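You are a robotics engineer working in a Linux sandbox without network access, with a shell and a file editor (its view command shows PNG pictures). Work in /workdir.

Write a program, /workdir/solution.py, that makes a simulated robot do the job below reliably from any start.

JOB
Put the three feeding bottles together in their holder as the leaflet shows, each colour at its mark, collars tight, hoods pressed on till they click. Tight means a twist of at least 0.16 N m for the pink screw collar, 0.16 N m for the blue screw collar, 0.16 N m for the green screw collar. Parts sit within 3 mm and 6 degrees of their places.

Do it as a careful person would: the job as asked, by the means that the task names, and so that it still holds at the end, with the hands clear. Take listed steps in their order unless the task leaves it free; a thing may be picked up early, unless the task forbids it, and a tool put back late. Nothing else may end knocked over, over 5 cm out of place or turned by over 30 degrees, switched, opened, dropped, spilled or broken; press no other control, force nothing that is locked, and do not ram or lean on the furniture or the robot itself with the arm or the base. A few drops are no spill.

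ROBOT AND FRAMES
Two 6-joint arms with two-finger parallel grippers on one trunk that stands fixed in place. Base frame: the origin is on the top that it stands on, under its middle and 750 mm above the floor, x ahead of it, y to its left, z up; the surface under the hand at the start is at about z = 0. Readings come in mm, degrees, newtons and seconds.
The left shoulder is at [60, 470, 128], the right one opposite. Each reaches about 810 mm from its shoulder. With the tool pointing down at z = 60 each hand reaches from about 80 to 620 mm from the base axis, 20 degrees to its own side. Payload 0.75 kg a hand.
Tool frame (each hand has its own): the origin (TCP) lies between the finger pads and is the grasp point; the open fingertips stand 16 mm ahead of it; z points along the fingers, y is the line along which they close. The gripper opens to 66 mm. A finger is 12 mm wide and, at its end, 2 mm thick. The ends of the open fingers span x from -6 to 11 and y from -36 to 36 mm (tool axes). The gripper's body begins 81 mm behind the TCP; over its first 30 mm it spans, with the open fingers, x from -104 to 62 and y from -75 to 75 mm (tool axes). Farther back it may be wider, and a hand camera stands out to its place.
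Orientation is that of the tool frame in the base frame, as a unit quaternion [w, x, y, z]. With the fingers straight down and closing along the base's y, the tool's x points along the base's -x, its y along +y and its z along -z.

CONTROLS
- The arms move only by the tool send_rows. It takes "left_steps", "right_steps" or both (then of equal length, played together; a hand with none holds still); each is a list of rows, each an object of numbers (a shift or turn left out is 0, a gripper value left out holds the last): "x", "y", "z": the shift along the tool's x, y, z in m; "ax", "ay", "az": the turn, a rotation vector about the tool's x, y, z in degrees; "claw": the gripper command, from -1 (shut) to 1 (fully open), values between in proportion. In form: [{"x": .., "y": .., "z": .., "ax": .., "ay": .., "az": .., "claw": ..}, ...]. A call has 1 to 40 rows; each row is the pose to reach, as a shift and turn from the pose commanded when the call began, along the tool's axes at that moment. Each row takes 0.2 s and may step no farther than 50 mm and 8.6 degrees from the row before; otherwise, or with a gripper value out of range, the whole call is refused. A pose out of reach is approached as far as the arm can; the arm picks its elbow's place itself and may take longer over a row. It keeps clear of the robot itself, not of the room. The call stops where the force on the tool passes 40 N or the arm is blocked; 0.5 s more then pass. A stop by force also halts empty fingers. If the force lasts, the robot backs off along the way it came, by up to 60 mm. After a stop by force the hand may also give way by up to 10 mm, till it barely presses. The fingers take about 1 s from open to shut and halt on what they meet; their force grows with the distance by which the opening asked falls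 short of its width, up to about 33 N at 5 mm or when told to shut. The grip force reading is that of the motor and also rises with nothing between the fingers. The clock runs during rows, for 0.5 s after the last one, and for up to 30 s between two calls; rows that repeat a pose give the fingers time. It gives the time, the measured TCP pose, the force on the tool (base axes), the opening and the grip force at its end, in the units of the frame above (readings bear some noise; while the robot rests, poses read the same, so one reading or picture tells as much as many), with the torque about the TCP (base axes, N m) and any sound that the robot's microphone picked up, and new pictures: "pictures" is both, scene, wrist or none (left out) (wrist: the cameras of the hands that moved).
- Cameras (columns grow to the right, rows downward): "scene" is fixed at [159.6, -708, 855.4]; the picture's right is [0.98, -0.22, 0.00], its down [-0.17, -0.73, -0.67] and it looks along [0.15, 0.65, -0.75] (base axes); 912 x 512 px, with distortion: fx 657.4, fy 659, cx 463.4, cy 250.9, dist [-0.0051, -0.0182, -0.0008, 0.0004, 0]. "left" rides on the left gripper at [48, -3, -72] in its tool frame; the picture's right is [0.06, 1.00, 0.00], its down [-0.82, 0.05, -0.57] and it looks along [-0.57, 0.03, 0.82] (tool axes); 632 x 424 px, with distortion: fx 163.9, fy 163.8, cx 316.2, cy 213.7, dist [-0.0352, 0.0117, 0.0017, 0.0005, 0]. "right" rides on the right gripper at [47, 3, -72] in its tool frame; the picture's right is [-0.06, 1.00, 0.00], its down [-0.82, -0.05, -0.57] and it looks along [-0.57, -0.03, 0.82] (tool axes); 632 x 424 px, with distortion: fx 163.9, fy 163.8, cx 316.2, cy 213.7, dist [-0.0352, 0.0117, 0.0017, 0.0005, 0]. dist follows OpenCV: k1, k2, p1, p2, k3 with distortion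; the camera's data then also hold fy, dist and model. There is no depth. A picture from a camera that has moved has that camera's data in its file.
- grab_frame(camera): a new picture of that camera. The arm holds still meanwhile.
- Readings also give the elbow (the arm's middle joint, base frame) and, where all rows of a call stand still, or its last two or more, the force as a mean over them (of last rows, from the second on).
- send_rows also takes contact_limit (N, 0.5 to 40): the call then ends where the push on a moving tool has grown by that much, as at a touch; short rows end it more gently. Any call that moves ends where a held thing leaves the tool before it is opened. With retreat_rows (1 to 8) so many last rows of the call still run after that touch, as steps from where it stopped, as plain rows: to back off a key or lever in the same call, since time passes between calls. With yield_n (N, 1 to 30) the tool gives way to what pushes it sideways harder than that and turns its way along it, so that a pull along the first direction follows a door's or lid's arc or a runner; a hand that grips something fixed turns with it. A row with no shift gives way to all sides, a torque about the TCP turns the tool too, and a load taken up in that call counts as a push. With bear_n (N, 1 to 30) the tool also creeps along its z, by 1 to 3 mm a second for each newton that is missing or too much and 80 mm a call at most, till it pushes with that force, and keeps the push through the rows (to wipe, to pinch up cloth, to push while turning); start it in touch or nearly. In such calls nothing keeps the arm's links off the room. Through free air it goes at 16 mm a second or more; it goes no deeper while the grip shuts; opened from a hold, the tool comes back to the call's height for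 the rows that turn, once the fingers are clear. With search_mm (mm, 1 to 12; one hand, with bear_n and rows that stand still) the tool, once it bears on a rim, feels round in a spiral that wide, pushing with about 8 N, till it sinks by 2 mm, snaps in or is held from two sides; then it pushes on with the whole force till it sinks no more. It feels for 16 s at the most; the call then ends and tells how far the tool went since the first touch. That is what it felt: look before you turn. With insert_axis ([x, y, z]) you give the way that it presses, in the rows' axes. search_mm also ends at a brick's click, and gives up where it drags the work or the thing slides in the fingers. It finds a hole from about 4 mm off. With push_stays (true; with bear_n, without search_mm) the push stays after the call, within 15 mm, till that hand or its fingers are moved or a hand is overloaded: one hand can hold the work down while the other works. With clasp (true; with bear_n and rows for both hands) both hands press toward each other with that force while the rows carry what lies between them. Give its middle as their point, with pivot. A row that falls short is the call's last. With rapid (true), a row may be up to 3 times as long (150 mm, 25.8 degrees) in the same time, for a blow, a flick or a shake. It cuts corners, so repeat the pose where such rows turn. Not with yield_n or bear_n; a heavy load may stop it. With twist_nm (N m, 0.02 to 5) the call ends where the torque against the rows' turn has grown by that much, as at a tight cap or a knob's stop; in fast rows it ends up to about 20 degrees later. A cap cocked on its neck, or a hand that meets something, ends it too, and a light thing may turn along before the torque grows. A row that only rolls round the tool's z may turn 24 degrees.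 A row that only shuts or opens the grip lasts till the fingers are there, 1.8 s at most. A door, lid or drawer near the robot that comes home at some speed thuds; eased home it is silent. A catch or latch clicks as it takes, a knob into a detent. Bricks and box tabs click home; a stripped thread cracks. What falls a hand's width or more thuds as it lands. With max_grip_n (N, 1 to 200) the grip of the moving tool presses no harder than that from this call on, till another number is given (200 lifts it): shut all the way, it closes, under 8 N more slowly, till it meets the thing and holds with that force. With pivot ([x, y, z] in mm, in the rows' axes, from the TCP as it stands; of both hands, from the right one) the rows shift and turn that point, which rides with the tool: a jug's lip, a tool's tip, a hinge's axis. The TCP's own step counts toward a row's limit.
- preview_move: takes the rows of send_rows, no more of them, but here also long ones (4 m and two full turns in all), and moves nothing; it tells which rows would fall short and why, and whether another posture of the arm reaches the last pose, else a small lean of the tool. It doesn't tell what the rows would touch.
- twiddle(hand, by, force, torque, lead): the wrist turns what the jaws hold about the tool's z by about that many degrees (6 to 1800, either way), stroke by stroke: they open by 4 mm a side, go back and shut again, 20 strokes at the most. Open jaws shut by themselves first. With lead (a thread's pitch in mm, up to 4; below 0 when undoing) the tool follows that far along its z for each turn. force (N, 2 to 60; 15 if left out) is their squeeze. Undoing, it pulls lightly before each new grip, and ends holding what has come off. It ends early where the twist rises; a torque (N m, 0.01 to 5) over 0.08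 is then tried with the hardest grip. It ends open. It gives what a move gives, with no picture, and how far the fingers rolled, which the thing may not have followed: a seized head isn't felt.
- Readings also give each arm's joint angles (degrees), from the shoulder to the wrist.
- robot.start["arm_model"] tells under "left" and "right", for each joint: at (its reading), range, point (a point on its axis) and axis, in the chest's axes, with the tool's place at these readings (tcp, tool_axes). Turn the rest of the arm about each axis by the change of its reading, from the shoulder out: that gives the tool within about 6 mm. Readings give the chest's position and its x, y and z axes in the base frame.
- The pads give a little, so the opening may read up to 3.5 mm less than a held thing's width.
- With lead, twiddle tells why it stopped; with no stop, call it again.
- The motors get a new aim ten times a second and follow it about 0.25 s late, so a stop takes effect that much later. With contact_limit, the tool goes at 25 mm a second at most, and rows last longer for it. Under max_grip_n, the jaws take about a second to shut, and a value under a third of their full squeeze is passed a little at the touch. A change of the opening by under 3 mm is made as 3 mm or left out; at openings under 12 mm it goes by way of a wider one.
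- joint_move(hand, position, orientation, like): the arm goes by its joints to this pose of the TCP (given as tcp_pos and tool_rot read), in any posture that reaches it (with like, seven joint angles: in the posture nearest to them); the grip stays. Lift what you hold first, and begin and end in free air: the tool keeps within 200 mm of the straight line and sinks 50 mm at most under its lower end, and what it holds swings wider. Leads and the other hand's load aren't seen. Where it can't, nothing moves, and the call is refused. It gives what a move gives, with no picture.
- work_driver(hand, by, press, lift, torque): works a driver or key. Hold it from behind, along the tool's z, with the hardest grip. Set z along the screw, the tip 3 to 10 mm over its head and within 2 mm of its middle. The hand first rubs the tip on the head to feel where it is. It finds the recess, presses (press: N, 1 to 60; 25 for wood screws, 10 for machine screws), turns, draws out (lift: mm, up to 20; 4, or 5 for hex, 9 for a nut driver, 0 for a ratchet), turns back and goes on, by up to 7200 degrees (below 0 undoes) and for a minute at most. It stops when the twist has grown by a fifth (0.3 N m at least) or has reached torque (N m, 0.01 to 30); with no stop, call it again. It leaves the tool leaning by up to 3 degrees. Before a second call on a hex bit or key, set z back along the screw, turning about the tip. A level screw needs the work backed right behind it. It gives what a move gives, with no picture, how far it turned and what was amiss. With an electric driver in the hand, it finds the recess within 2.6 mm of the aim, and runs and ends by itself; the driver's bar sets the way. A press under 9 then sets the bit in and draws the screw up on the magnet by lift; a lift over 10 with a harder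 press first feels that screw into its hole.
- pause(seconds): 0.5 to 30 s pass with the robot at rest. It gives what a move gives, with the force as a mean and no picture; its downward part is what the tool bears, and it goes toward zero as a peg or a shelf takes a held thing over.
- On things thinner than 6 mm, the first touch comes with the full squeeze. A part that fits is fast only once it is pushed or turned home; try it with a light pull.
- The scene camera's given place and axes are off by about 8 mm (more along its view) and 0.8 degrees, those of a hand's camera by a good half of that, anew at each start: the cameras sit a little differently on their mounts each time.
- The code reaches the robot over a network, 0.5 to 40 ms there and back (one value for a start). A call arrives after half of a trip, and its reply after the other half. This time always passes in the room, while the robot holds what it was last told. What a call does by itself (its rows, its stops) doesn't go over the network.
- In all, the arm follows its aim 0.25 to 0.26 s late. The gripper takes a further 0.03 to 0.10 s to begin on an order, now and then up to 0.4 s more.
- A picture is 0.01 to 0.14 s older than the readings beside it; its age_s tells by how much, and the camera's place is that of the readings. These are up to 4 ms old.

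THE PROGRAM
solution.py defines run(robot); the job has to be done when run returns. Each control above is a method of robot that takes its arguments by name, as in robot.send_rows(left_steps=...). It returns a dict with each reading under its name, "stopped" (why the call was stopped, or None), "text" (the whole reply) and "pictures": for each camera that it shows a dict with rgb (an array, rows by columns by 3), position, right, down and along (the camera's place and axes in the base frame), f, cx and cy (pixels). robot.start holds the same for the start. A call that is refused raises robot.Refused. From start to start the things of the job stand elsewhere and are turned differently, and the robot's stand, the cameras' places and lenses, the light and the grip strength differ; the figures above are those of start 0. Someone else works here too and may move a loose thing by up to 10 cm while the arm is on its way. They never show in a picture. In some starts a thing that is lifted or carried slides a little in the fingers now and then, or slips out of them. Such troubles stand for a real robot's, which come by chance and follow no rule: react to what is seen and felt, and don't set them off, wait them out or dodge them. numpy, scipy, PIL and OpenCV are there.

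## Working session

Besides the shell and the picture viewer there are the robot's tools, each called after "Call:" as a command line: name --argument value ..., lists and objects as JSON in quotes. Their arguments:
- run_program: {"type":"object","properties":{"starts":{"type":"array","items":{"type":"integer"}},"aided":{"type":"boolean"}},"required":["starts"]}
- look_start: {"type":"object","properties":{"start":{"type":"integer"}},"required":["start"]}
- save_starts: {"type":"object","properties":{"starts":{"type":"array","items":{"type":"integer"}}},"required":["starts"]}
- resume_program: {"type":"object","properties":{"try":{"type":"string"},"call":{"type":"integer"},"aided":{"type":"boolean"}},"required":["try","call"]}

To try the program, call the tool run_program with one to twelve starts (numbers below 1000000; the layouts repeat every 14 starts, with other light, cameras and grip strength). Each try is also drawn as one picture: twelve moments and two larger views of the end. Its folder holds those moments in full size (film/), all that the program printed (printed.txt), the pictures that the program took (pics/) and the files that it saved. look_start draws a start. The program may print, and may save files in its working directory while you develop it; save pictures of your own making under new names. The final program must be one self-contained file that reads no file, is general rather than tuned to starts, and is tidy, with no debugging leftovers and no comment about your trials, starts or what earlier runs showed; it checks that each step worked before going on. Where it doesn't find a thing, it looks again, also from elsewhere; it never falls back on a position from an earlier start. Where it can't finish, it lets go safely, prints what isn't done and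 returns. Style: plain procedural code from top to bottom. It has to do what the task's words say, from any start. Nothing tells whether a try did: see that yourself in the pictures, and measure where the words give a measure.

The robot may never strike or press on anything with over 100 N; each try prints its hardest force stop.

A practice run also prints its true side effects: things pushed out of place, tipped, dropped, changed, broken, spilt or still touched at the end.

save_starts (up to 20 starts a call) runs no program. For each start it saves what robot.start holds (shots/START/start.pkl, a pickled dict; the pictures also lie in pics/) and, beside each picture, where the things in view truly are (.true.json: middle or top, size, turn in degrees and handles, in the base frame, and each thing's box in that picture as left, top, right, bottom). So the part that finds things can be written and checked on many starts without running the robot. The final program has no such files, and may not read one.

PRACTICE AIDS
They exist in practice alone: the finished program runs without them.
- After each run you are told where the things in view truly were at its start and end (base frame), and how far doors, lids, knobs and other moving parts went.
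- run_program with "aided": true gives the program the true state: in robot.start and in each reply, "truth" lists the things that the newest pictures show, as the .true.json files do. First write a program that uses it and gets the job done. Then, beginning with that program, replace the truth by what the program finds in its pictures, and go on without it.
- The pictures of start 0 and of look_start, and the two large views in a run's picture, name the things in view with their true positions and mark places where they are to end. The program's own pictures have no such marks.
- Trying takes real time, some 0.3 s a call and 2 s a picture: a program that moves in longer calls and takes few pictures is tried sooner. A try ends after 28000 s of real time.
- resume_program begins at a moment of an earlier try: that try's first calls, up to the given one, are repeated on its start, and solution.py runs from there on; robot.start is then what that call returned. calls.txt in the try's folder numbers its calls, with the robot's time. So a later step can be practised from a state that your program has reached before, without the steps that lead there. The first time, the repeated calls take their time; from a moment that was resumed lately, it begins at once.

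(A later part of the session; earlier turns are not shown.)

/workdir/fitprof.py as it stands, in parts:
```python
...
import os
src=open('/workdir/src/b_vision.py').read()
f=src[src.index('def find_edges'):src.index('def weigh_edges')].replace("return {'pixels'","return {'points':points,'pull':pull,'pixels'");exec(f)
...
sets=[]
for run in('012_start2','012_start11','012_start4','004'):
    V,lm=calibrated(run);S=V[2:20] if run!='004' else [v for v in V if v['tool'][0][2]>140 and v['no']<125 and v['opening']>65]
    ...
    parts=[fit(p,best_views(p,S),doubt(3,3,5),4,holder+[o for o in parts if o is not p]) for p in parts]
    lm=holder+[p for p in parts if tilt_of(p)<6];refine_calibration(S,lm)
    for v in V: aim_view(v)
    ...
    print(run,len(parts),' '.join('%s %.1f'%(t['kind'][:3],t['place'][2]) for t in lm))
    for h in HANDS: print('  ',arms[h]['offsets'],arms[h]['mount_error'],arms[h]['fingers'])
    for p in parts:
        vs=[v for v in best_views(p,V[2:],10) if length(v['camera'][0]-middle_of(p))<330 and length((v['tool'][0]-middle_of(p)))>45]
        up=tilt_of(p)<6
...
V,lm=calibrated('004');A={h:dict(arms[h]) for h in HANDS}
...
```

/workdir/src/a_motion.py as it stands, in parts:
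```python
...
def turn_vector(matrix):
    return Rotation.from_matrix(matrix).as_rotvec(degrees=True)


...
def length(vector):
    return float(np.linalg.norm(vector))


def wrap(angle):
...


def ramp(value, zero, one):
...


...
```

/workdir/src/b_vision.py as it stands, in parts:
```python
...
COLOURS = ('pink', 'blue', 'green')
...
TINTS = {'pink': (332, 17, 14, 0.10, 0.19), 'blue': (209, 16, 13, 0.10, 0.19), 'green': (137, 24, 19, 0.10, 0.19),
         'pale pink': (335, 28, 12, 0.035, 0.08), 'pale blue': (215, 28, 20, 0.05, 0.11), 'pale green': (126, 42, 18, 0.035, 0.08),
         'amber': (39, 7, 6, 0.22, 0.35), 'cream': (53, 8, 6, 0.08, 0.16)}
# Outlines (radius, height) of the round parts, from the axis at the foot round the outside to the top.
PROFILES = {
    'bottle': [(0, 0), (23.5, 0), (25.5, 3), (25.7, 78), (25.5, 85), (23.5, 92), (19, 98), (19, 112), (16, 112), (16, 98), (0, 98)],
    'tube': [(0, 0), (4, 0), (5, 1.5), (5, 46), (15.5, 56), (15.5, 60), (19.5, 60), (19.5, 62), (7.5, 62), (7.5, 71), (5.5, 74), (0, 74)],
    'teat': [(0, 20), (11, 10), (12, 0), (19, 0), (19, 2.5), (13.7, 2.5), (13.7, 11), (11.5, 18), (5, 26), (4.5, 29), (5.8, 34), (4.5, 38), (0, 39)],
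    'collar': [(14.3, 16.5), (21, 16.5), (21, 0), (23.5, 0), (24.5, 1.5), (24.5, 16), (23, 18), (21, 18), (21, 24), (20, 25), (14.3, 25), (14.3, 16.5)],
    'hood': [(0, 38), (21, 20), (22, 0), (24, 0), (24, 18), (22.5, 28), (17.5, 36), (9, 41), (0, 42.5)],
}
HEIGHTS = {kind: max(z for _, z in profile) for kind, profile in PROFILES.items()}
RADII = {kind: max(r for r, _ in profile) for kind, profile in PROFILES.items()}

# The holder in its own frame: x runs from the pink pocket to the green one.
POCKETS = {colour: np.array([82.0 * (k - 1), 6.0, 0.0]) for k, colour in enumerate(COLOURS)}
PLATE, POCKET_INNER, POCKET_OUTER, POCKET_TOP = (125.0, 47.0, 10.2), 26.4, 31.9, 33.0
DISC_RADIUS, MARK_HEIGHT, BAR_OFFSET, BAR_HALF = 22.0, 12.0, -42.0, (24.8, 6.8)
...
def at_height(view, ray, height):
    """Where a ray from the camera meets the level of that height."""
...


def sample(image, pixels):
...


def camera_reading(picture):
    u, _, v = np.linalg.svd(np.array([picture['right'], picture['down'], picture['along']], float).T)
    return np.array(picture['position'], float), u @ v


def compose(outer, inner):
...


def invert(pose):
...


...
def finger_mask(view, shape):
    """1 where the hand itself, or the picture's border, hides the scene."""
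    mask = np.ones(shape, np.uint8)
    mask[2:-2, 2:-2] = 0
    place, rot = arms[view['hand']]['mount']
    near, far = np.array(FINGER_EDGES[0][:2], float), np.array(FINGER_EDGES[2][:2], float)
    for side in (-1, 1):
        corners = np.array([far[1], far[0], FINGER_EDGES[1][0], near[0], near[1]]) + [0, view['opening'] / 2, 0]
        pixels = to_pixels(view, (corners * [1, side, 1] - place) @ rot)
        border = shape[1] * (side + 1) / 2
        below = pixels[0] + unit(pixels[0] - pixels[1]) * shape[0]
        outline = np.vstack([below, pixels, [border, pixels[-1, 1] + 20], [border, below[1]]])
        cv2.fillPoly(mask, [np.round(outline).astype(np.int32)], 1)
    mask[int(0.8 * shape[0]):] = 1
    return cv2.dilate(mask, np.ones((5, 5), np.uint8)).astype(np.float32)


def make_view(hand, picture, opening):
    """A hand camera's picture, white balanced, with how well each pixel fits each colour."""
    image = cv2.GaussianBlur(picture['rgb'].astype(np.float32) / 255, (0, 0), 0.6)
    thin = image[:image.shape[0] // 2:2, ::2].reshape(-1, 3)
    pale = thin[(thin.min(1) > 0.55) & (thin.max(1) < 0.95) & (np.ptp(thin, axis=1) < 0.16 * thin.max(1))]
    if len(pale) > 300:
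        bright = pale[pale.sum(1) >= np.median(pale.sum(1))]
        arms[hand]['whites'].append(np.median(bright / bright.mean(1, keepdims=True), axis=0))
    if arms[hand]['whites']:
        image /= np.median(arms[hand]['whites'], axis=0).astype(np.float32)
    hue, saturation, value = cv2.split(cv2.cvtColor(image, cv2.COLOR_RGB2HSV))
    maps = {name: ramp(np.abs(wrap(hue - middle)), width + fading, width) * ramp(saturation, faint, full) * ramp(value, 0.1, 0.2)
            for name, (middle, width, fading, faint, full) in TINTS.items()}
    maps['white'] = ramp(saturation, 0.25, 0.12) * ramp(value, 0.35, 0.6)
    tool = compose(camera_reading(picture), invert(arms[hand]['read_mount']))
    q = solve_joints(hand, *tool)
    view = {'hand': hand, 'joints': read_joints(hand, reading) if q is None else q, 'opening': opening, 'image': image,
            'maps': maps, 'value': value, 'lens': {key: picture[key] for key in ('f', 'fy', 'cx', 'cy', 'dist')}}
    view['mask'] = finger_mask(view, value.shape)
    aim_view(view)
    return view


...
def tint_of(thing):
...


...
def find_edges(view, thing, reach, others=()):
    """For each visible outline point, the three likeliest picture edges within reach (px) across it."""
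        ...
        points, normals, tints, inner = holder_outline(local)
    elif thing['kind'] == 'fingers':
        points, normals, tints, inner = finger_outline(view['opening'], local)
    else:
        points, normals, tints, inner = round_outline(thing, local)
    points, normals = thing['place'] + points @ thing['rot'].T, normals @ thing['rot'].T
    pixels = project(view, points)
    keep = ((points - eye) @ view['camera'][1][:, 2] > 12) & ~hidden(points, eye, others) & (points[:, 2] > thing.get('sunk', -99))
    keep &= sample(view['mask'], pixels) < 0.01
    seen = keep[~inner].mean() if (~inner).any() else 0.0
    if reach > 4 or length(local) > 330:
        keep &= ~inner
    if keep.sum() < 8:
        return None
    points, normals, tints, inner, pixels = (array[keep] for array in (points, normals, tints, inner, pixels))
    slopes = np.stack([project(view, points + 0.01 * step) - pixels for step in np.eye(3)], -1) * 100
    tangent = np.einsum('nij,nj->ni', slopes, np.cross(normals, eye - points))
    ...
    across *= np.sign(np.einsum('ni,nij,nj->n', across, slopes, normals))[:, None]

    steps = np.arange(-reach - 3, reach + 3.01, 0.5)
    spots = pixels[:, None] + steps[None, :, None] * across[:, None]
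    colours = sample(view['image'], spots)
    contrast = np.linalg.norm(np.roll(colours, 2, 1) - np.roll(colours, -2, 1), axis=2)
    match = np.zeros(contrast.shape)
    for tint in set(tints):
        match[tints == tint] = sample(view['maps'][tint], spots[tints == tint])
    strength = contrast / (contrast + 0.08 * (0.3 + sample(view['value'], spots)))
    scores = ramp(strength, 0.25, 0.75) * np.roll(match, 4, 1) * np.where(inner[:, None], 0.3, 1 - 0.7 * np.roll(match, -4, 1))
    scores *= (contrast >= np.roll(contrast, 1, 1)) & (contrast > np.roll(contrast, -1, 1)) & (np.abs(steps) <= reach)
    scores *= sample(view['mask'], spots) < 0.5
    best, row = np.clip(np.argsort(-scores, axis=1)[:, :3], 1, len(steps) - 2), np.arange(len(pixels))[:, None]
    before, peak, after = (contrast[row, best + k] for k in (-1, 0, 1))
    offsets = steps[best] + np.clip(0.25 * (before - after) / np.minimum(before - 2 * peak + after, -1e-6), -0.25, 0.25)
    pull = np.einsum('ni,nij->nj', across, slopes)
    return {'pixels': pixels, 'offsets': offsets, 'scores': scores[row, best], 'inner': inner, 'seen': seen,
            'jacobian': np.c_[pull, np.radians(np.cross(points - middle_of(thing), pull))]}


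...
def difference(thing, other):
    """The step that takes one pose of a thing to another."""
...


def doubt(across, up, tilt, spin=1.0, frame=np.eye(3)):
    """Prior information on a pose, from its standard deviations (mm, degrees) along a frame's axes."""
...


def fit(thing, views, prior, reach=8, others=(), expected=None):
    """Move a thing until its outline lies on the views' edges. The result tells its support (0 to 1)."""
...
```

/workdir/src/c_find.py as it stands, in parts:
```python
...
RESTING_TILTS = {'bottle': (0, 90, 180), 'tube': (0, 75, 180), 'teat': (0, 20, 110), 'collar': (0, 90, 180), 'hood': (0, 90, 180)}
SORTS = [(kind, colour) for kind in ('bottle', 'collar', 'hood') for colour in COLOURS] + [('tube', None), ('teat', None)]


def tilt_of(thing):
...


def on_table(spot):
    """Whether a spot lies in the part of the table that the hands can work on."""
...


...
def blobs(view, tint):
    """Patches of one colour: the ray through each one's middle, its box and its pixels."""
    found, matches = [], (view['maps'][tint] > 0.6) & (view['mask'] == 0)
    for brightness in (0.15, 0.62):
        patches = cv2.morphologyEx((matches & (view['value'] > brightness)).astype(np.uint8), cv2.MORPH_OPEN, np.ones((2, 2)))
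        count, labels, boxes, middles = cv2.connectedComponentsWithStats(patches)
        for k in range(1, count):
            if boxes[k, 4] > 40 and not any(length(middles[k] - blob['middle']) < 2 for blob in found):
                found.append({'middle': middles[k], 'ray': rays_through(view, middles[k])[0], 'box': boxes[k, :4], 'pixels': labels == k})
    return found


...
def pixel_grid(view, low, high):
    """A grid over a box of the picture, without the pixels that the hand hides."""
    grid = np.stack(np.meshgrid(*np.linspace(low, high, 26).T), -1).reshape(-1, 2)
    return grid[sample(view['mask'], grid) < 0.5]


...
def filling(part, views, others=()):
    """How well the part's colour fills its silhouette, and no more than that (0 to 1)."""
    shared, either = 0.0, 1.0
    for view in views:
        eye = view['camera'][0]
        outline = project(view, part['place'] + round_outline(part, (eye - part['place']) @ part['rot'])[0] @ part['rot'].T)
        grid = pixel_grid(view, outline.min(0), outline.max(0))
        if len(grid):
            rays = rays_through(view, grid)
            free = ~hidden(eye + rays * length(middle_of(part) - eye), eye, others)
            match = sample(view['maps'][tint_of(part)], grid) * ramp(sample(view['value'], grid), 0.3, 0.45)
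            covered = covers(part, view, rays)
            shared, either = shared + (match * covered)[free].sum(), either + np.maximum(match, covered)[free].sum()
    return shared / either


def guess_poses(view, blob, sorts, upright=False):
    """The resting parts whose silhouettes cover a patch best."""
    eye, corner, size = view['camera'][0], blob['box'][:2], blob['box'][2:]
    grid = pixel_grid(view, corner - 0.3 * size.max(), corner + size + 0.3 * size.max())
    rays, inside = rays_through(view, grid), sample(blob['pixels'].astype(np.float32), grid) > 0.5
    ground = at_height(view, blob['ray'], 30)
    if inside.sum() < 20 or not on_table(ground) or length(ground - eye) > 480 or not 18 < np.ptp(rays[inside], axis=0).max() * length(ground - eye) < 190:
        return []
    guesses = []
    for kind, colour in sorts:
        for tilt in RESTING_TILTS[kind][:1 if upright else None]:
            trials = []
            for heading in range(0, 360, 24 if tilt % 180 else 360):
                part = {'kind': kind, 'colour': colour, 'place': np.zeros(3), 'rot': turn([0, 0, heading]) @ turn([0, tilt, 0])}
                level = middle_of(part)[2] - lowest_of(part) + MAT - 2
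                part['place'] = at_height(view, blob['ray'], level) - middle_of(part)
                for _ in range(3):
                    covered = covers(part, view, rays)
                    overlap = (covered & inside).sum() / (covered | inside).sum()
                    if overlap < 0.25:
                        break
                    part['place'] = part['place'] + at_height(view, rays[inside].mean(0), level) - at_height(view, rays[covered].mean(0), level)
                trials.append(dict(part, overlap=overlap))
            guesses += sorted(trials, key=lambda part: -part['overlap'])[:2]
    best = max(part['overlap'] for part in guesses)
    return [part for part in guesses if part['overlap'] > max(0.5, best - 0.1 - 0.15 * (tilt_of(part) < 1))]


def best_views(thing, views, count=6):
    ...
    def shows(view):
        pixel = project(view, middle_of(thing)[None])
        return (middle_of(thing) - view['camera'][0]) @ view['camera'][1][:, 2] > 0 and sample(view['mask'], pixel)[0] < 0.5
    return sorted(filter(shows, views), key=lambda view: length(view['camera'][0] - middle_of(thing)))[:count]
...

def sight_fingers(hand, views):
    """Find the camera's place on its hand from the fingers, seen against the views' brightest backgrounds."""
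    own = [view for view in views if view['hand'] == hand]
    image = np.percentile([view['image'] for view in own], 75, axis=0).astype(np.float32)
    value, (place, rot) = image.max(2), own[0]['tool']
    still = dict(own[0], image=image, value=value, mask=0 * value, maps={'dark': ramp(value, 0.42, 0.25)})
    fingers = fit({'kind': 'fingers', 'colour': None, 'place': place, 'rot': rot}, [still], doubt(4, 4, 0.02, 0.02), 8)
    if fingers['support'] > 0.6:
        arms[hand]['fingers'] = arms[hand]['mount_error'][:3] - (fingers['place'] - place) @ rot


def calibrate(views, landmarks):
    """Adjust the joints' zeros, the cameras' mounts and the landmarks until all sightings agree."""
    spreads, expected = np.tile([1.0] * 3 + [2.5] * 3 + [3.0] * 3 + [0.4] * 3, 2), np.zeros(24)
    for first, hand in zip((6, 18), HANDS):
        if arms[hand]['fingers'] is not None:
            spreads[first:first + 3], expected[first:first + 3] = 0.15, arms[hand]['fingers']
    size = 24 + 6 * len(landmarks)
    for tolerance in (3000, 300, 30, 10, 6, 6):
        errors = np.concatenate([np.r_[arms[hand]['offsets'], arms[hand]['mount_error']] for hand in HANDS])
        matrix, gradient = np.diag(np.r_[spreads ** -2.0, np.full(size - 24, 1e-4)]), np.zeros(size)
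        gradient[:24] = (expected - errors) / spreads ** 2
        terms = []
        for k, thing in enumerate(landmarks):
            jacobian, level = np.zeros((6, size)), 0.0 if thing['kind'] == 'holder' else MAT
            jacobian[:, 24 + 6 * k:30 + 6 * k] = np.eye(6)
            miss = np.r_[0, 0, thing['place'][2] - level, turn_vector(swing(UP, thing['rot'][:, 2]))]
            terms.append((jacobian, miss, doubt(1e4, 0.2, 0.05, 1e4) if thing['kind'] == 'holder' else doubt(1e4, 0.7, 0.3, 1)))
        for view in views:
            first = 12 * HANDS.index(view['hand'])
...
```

View /workdir/view/s.png

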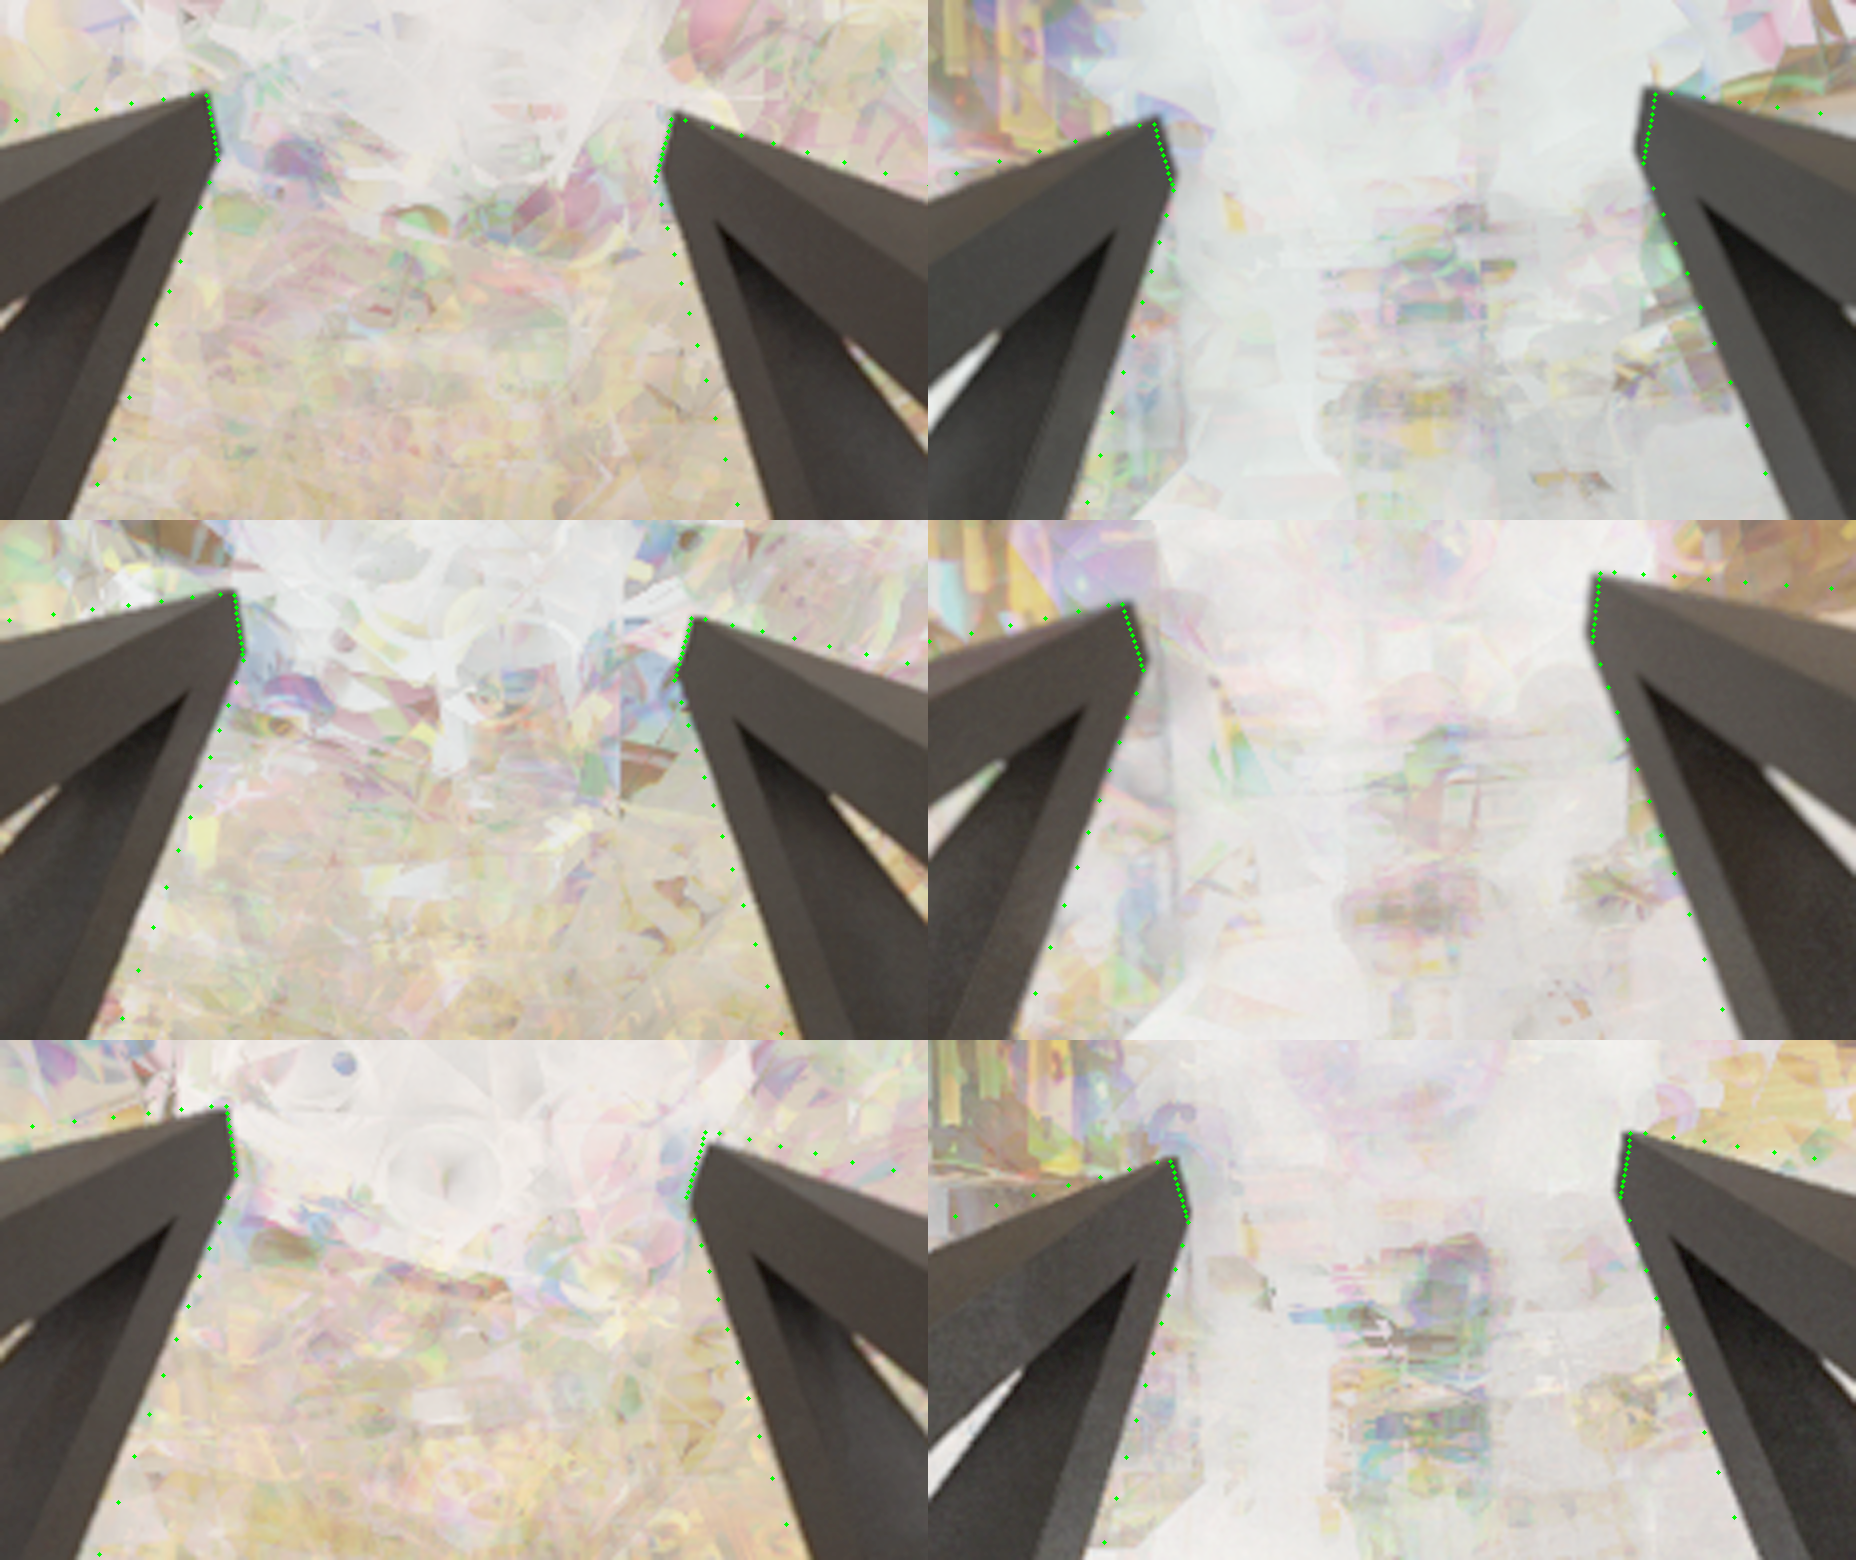

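```bash
cd /workdir; python3 - <<'EOF'
s=open('src/b_vision.py').read()
old=s[s.index("    hue, saturation, value = cv2.split"):s.index("    tool = compose(camera_reading")]
s=s.replace(old,'')
s=s.replace("""'maps': maps, 'value': value, 'lens'""","""'lens'""")
s=s.replace("finger_mask(view, value.shape)","finger_mask(view, image.shape[:2])")
s=s.replace('''    """A hand camera's picture, white balanced, with how well each pixel fits each colour."""''','''    """A hand camera's picture, white balanced, with where it was taken from."""''')
s=s.replace("    return cv2.dilate(mask, np.ones((5, 5), np.uint8)).astype(np.float32)","    return cv2.dilate(mask, np.ones((5, 5), np.uint8))")
s=s.replace('''def camera_reading(picture):''','''def matching(colours, tint):
    """How well colours fit a tint (0 to 1)."""
    hue, saturation, value = cv2.cvtColor(colours.reshape(1, -1, 3), cv2.COLOR_RGB2HSV).T.reshape((3,) + colours.shape[:-1])
    if tint == 'white':
        return ramp(saturation, 0.25, 0.12) * ramp(value, 0.35, 0.6)
    if tint == 'dark':
        return ramp(value, 0.42, 0.25)
    middle, width, fading, faint, full = TINTS[tint]
    return ramp(np.abs(wrap(hue - middle)), width + fading, width) * ramp(saturation, faint, full) * ramp(value, 0.1, 0.2)


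def camera_reading(picture):''')
s=s.replace("match[tints == tint] = sample(view['maps'][tint], spots[tints == tint])","match[tints == tint] = matching(colours[tints == tint], tint)")
s=s.replace("sample(view['value'], spots)","colours.max(2)")
s=s.replace("sample(view['mask'], pixels) < 0.01","sample(view['mask'], pixels) == 0").replace("sample(view['mask'], spots) < 0.5","sample(view['mask'], spots) == 0")
open('src/b_vision.py','w').write(s)
s=open('src/c_find.py').read()
s=s.replace("(view['maps'][tint] > 0.6) & (view['mask'] == 0)","(matching(view['image'], tint) > 0.6) & (view['mask'] == 0)")
s=s.replace('''    for brightness in (0.15, 0.62):
        patches = cv2.morphologyEx((matches & (view['value'] > brightness)).astype(np.uint8), cv2.MORPH_OPEN, np.ones((2, 2)))
''','''    value = cv2.max(cv2.max(view['image'][..., 0], view['image'][..., 1]), view['image'][..., 2])
    for brightness in (0.15, 0.62):
        patches = cv2.morphologyEx((matches & (value > brightness)).astype(np.uint8), cv2.MORPH_OPEN, np.ones((2, 2)))
''')
s=s.replace("'box': boxes[k, :4], 'pixels': labels == k})","'box': boxes[k, :4], 'labels': labels, 'label': k})")
s=s.replace("sample(blob['pixels'].astype(np.float32), grid) > 0.5","blob['labels'][tuple(np.round(grid).astype(int).T[::-1])] == blob['label']")
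s=s.replace("sample(view['mask'], grid) < 0.5","sample(view['mask'], grid) == 0").replace("sample(view['mask'], pixel)[0] < 0.5","sample(view['mask'], pixel)[0] == 0")
s=s.replace('''            match = sample(view['maps'][tint_of(part)], grid) * ramp(sample(view['value'], grid), 0.3, 0.45)
''','''            colours = sample(view['image'], grid)
            match = matching(colours, tint_of(part)) * ramp(colours.max(1), 0.3, 0.45)
''')
s=s.replace('''    image = np.percentile([view['image'] for view in own], 75, axis=0).astype(np.float32)
    value, (place, rot) = image.max(2), own[0]['tool']
    still = dict(own[0], image=image, value=value, mask=0 * value, maps={'dark': ramp(value, 0.42, 0.25)})
''','''    grey = np.sort([view['image'][..., 1] for view in own], axis=0)[len(own) * 3 // 4]
    still, (place, rot) = dict(own[0], image=cv2.merge([grey] * 3), mask=0 * own[0]['mask']), own[0]['tool']
''')
s=s.replace('''    rays, inside = rays''','''    ground = at_height(view, blob['ray'], 30)
    if not on_table(ground) or length(ground - eye) > 480:
        return []
    rays, inside = rays''')
s=s.replace('''    ground = at_height(view, blob['ray'], 30)
    if inside.sum() < 20 or not on_table(ground) or length(ground - eye) > 480 or not''','''    if inside.sum() < 20 or not''')
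open('src/c_find.py','w').write(s)
EOF
sed -i "s/^for run in('012_start2','012_start11','012_start4','004'):/for run in('012_start2','012_start11','012_start4','004'):/" fitprof.py
time timeout 500 python3 -u fitprof.py
```

```text
012_start2 15 hol -1.5 hoo 9.2 hoo 8.7 hoo 9.0 bot 8.3 tea 7.2 tea 7.4 bot 8.6 tub 8.8 col 8.5 tub 8.5 col 8.5 col 7.7 bot 10.2
   [-2.23 -0.11 -0.26  4.8   1.83 -2.89] [-0.14  1.49  2.5  -0.33  0.14 -1.47] [-0.43  1.23  2.45]
   [-0.09  0.28 -0.37  0.86 -0.17  0.92] [-2.59 -1.37  5.85 -0.22  0.17  0.45] [-2.6  -1.3   5.72]
012_start11 15 hol -0.5 hoo 8.9 hoo 8.1 bot 8.5 col 8.3 bot 8.1 tea 8.0 tub 8.8 col 8.9 tea 8.6 hoo 8.4 tea 8.5 col 7.9 bot 8.5
   [ 1.13  0.67 -0.4  -2.89 -1.35  1.81] [-2.07 -1.18 -1.28 -0.67  0.23 -0.54] [-2.19 -1.26 -1.35]
   [ 0.19  0.27 -0.42  0.75 -0.73  4.79] [-4.96  3.83 -1.59 -0.56  0.22  0.49] [-4.9   3.91 -1.69]
012_start4 15 hol -0.4 hoo 9.1 hoo 8.5 hoo 9.1 bot 7.0 tea 8.3 tea 8.1 bot 6.7 col 8.8 tub 7.5 col 9.0 col 8.4 tub 7.8 bot 6.9 tub 8.3 tea 10.0
   [ 0.06  0.58  0.15 -2.59  3.15 -1.21] [-2.65 -0.16  3.52 -0.16 -0.25 -0.26] [-2.54 -0.23  3.51]
   [ 1.39  0.67 -0.7   1.04 -0.63  0.77] [ 2.23 -0.92 -0.49 -0.22 -0.38  0.44] [ 2.25 -0.85 -0.59]
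004 16 hol -1.7 hoo 8.1 hoo 8.3 hoo 8.4 tub 7.8 tea 7.7 tea 7.4 tub 8.1 bot 8.9 tea 7.8 tub 1.5 bot 8.4 col 8.2 col 7.6 bot 9.0 col 7.8
   [-0.92  0.16 -0.1   1.91 -0.01 -2.09] [-4.35  0.73  3.13  0.08  0.29 -1.07] [-4.94  0.55  3.17]
   [-0.33  0.04 -0.1   1.83 -0.86  0.76] [-3.69  0.77 -3.27 -0.4   0.01  0.13] [-3.7   0.79 -3.27]
bottle 0.727 93 [(0.0, 0.0), (21.9, 0.0), (26.1, 4.8), (25.2, 71.0), (26.1, 85.6), (24.4, 91.0), (19.8, 98.5), (19.8, 111.9), (16.2, 111.9), (16.2, 98.0), (0.0, 98.0)]
tube 0.749 106 [(0.0, 0.0), (2.6, 0.0), (4.9, 1.7), (4.9, 45.5), (15.8, 55.2), (15.8, 60.1), (19.5, 60.1), (19.5, 61.9), (8.0, 61.9), (8.0, 69.2), (5.6, 73.9), (0.0, 73.9)]
teat 0.747 108 [(0.0, 20.0), (11.0, 10.0), (12.0, 0.0), (19.3, 0.0), (19.3, 2.1), (14.3, 2.1), (14.3, 12.7), (12.1, 16.6), (5.4, 25.9), (5.4, 28.9), (5.7, 34.1), (5.0, 37.4), (0.0, 39.0)]
collar 0.685 111 [(15.9, 16.1), (21.1, 16.1), (21.1, 0.0), (24.4, 0.0), (24.9, 0.5), (24.9, 18.3), (24.5, 18.8), (20.5, 18.8), (20.5, 24.7), (19.4, 24.9), (14.6, 24.9), (15.9, 16.1)]
hood 0.762 92 [(0.0, 38.0), (21.0, 20.0), (22.0, 0.0), (23.6, 0.0), (23.6, 19.3), (22.3, 27.8), (18.8, 36.5), (11.0, 41.7), (0.0, 42.5)]
real	0m46.443s
user	0m54.764s
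sys	0m1.214s
```

View /workdir/view/s.png

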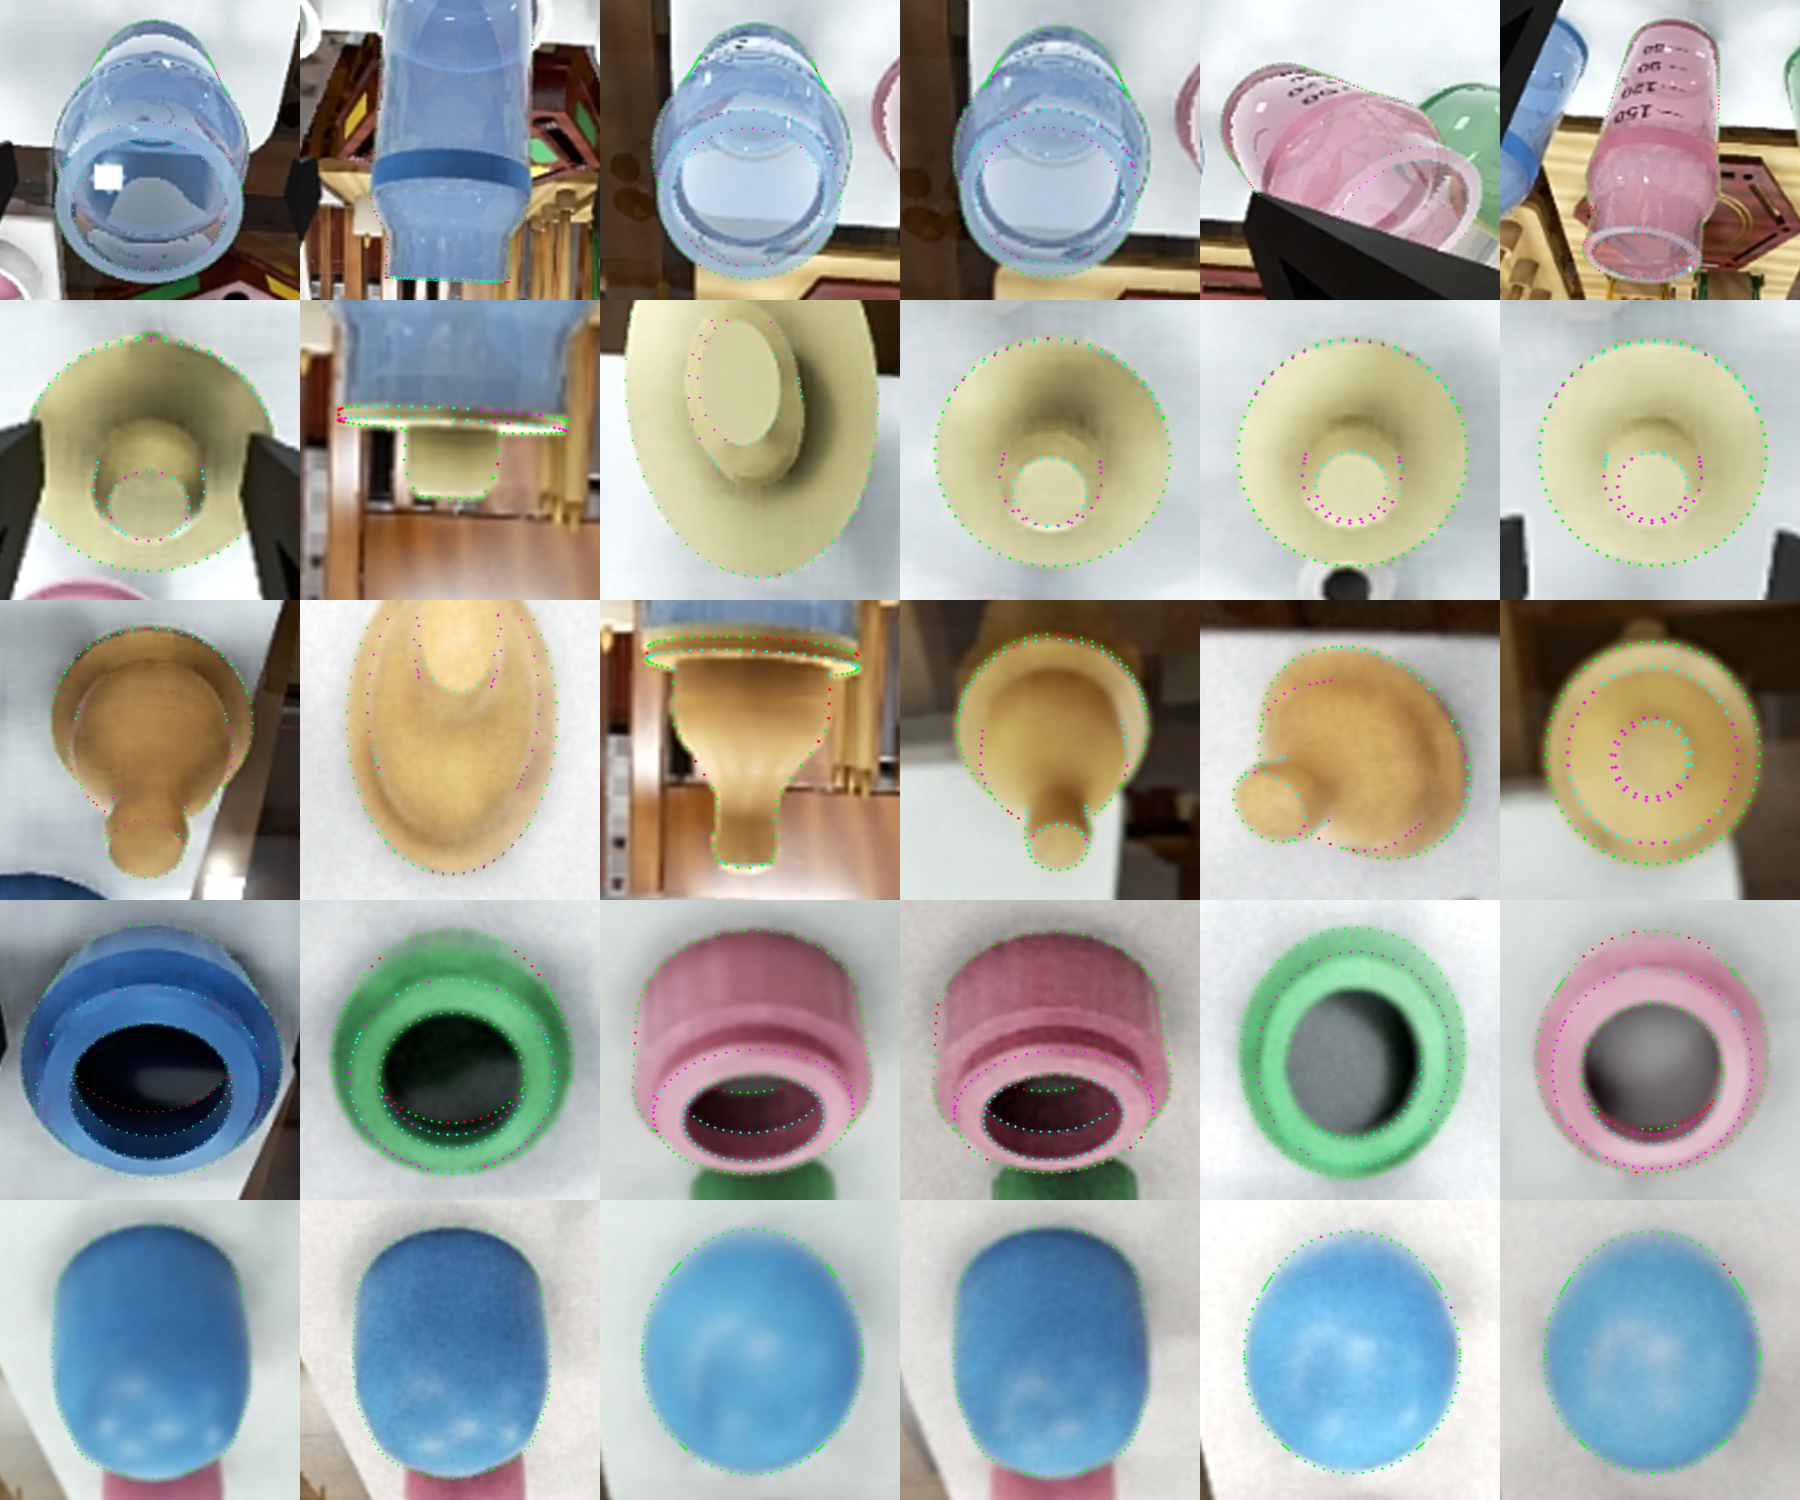

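```bash
cd /workdir; python3 - <<'EOF'
s=open('src/c_find.py').read()
old=s[s.index("def sight_fingers"):s.index("def calibrate(")]
s=s.replace(old,'''def sight_fingers(hand, views):
    """Measure the fingers, as the hand's camera sees them against the views' brightest backgrounds."""
    own, mount = [view for view in views if view['hand'] == hand], arms[hand]['mount']
    grey = np.sort([view['image'][..., 1] for view in own], axis=0)[len(own) * 3 // 4]
    still = dict(own[0], image=cv2.merge([grey] * 3), mask=0 * own[0]['mask'], camera=mount)
    found = fit({'kind': 'fingers', 'colour': None, 'place': np.zeros(3), 'rot': np.eye(3)}, [still], doubt(4, 4, 0.5, 1), 8)
    if found['support'] > 0.6:
        arms[hand]['fingers'] = compose(invert(mount), (found['place'], found['rot'])), found['information']


''')
s=s.replace('''    spreads, expected = np.tile([1.0] * 3 + [2.5] * 3 + [3.0] * 3 + [0.4] * 3, 2), np.zeros(24)
    for first, hand in zip((6, 18), HANDS):
        if arms[hand]['fingers'] is not None:
            spreads[first:first + 3], expected[first:first + 3] = 0.15, arms[hand]['fingers']
''','''    spreads = np.tile([1.0] * 3 + [2.5] * 3 + [3.0] * 3 + [0.4] * 3, 2)
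''')
s=s.replace("gradient[:24] = (expected - errors) / spreads ** 2","gradient[:24] = -errors / spreads ** 2")
s=s.replace('''        for view in views:
            first = 12''','''        for first, arm in zip((6, 18), (arms[hand] for hand in HANDS)):
            if arm['fingers']:
                jacobian, (place, rot) = np.zeros((6, size)), compose(arm['mount'], arm['fingers'][0])
                jacobian[:, first:first + 6] = np.eye(6)
                jacobian[:3, first + 3:first + 6] = np.radians(np.cross(np.eye(3), place - arm['mount'][0])).T
                terms.append((jacobian, np.r_[place, turn_vector(rot)], arm['fingers'][1]))
        for view in views:
            first = 12''')
open('src/c_find.py','w').write(s)
s=open('src/b_vision.py').read()
old=s[s.index("PROFILES = {"):s.index("HEIGHTS = ")]
s=s.replace(old,'''PROFILES = {
    'bottle': [(0, 0), (22, 0), (25.6, 4.5), (25.6, 85.5), (24, 91), (19.7, 98.5), (19.7, 112), (16.2, 112), (16.2, 98), (0, 98)],
    'tube': [(0, 0), (3, 0), (4.9, 1.7), (4.9, 45.5), (15.8, 55.2), (15.8, 60), (19.5, 60), (19.5, 62), (8, 62), (8, 69.5), (5.6, 74), (0, 74)],
    'teat': [(0, 20), (11, 10), (12, 0), (19.3, 0), (19.3, 2.2), (14.2, 2.2), (14.2, 11), (11.6, 17.5), (5.4, 26), (5.4, 29), (5.8, 34.5),
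             (4.8, 38), (0, 39)],
    'collar': [(14.7, 16.5), (21, 16.5), (21, 0), (24.7, 0), (24.7, 17.8), (23.8, 18.8), (20.5, 18.8), (20.5, 24), (19.5, 25), (14.7, 25),
               (14.7, 16.5)],
    'hood': [(0, 38), (20, 20), (21, 0), (23.7, 0), (23.7, 19.3), (22.3, 27.8), (18.8, 36.5), (11, 41.7), (0, 42.5)],
}
''')
open('src/b_vision.py','w').write(s)
s=open('fitprof.py').read()
s=s.replace("print('  ',arms[h]['offsets'],arms[h]['mount_error'],arms[h]['fingers'])","print('  ',arms[h]['offsets'],arms[h]['mount_error'],compose(arms[h]['mount'],arms[h]['fingers'][0])[0])")
s=s.replace("lm=holder+[p for p in parts if tilt_of(p)<6];","lm=holder+[p for p in parts if tilt_of(p)<6];[arms[h].update(fingers=None) for h in HANDS];")
s=s.replace("    for p in parts:\n        vs=","    HS.append((lm[0],[v for v in S if 0 in v['sightings']]))\n    for p in parts:\n        vs=").replace("sets=[]","sets=[];HS=[]")
s=s.replace("ims=[]\nfor kind","""names='pitch py px_half py_half pz ri ro top disc discz bary barx_half bary_half barz'.split();n=len(names);H=np.zeros((n,n));g=np.zeros(n)
for p,vs in HS:
    p=dict(p,place=p['place']*[1,1,0]);rows=[];Hr=np.zeros((n+3,n+3));gr=np.zeros(n+3)
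    for v in vs:
        q=fit(p,[v],doubt(3,3,1),4);e=find_edges(v,q,2.5)
        if not e: continue
        w=e['scores']*np.exp(-.5*(e['offsets']/.8)**2);w/=w.sum(1,keepdims=True)+.12;wt=w.sum(1);miss=(w*e['offsets']).sum(1)/np.maximum(wt,1e-9)+e['jacobian']@difference(p,q)
        loc=(e['points']-q['place'])@q['rot'];pl=e['pull']@q['rot'];J=np.zeros((len(loc),n))
        for i,(l,u) in enumerate(zip(loc,pl)):
            k=np.clip(round(l[0]/82),-1,1);c=POCKETS[COLOURS[int(k)+1]];d=l-c;r=np.hypot(d[0],d[1])
            if abs(l[2]-PLATE[2])<1e-3:
                J[i,4]=u[2]
                if abs(abs(l[0])-PLATE[0])<1e-3: J[i,2]=u[0]*np.sign(l[0])
                else: J[i,3]=u[1]*np.sign(l[1])
                continue
            J[i,0]=u[0]*k;J[i,1]=u[1];rad=(u[0]*d[0]+u[1]*d[1])/r
            if l[2]>30: J[i,7]=u[2];J[i,5 if r<29 else 6]=rad
            elif r<25: J[i,8]=rad;J[i,9]=u[2]
            else:
                J[i,10]=u[1];J[i,13]=u[2]
                if abs(abs(d[0])-BAR_HALF[0])<1e-3: J[i,11]=u[0]*np.sign(d[0])
                else: J[i,12]=u[1]*np.sign(d[1]-BAR_OFFSET)
        F=np.c_[J,e['jacobian'][:,[0,1,5]],e['jacobian'],~e['inner']];wt=wt*min(1,60/len(wt))/.16
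        HH=F.T@(F*wt[:,None]);gg=F.T@(wt*miss);m=n+3;HH[m:,m:]+=np.diag(1/np.array([.3,.3,.3,.08,.08,.08,.1])**2)
        B=np.linalg.solve(HH[m:,m:],np.c_[HH[m:,:m],gg[m:]]);Hr+=HH[:m,:m]-HH[:m,m:]@B[:,:-1];gr+=gg[:m]-HH[:m,m:]@B[:,-1]
    B=np.linalg.solve(Hr[n:,n:],np.c_[Hr[n:,:n],gr[n:]]);h1=Hr[:n,:n]-Hr[:n,n:]@B[:,:-1];g1=gr[:n]-Hr[:n,n:]@B[:,-1];H+=h1;g+=g1
    print(np.linalg.solve(h1+np.eye(n)*.1,g1))
print(dict(zip(names,np.linalg.solve(H+np.eye(n)*.1,g).round(2).tolist())))
ims=[]
for kind""")
open('fitprof.py','w').write(s)
EOF
rm cache/prof.pkl; time timeout 500 python3 -u fitprof.py
```

```text
012_start2 15 hol -0.6 hoo 8.4 hoo 7.9 hoo 8.4 bot 7.8 tea 7.5 tea 7.6 bot 8.4 tub 9.3 col 9.2 tub 8.9 col 9.2 col 8.5 bot 10.2
   [-2.27 -0.07 -0.34  4.83  1.87 -0.76] [ 0.17  3.62  2.13 -0.28  0.08  0.72] [ 0.26  0.22 -0.07]
   [-0.14 -0.04 -0.25  0.81 -0.11  1.38] [-2.73 -1.93  6.68 -0.24  0.23 -0.08] [-0.12 -0.1   0.99]
012_start11 15 hol -0.2 hoo 8.1 hoo 7.5 bot 7.9 col 9.2 bot 7.8 tea 8.2 tub 8.8 col 9.5 tea 8.6 hoo 7.9 tea 8.6 col 8.6 bot 7.5
   [ 1.15  0.47 -0.24 -2.92 -1.44  1.83] [-2.13 -1.38 -1.36 -0.7   0.24 -0.55] [ 0.07  0.06 -0.02]
   [ 0.13  0.08 -0.34  0.75 -0.73  5.66] [-4.87  2.75 -0.85 -0.6   0.22 -0.5 ] [-0.07 -0.1   0.44]
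012_start4 15 hol -0.3 hoo 8.3 hoo 7.9 hoo 8.5 bot 6.4 tea 8.5 tea 8.3 bot 5.7 col 9.6 tub 7.4 col 9.4 col 9.3 tub 7.7 bot 6.3 tub 8.1 tea 11.0
   [-0.01  0.43  0.24 -2.56  3.1  -1.68] [-2.62 -0.76  3.64 -0.22 -0.25 -0.67] [-0.07  0.17  0.12]
   [ 1.29  0.4  -0.57  1.06 -0.65  1.35] [ 1.98 -1.78  0.28 -0.25 -0.32 -0.31] [-0.12 -0.04  0.79]
004 16 hol -1.4 hoo 7.4 hoo 7.8 hoo 7.7 tub 8.3 tea 7.9 tea 7.6 tub 8.5 bot 8.7 tea 8.1 tub 1.7 bot 8.3 col 8.9 col 8.3 bot 8.9 col 8.5
   [-0.83  0.14 -0.06  1.86  0.01 -0.9 ] [-3.48  1.89  2.89  0.16  0.14  0.06] [ 1.25  0.35 -0.27]
   [-0.2  -0.08 -0.05  1.76 -0.78  0.95] [-3.7   0.72 -3.25 -0.42  0.02  0.08] [ 0.01 -0.07  0.01]
bottle 0.723 93 [(0.0, 0.0), (20.5, 0.0), (25.6, 4.6), (25.6, 87.8), (24.0, 91.0), (19.9, 99.1), (19.9, 111.9), (16.3, 111.9), (16.3, 98.0), (0.0, 98.0)]
tube 0.751 106 [(0.0, 0.0), (1.9, 0.0), (4.9, 1.7), (4.9, 45.5), (15.8, 55.1), (15.8, 60.2), (19.5, 60.2), (19.5, 61.9), (8.1, 61.9), (8.1, 68.9), (5.6, 73.9), (0.0, 73.9)]
teat 0.758 108 [(0.0, 20.0), (11.0, 10.0), (12.0, 0.0), (19.4, 0.0), (19.4, 2.0), (14.5, 2.0), (14.5, 12.0), (12.1, 16.5), (5.3, 25.8), (5.3, 28.8), (5.7, 34.6), (5.0, 37.4), (0.0, 39.0)]
collar 0.725 111 [(16.0, 16.5), (21.3, 16.5), (21.3, 0.0), (24.9, 0.0), (24.9, 17.8), (23.8, 18.8), (20.1, 18.8), (20.1, 25.2), (19.5, 25.1), (14.6, 25.1), (16.0, 16.5)]
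hood 0.797 92 [(0.0, 38.0), (20.0, 20.0), (21.0, 0.0), (23.6, 0.0), (23.6, 18.5), (22.5, 27.5), (18.8, 36.7), (11.1, 41.8), (0.0, 42.5)]
[-0.18  0.01 -0.12  0.14 -0.56 -0.24 -0.05 -0.34  0.06 -1.34  0.18 -0.1  -0.13 -0.95]
[-0.02  0.16  0.07  0.17 -0.04 -0.15 -0.06 -0.33  0.01 -1.04  0.16 -0.05 -0.11 -0.44]
[-0.19  0.1  -0.61 -0.08  0.54 -0.27 -0.11 -0.57 -0.11 -0.73  0.19 -0.12 -0.04 -0.08]
[-0.08 -0.01 -0.19 -0.12 -1.03 -0.08 -0.13 -1.29  0.01 -1.48  0.01 -0.02  0.03 -1.22]
{'pitch': -0.11, 'py': 0.03, 'px_half': -0.24, 'py_half': -0.06, 'pz': -0.44, 'ri': -0.13, 'ro': -0.11, 'top': -0.92, 'disc': -0.0, 'discz': -1.24, 'bary': 0.09, 'barx_half': -0.06, 'bary_half': -0.03, 'barz': -0.8}
real	0m47.956s
user	0m56.942s
sys	0m1.177s
```

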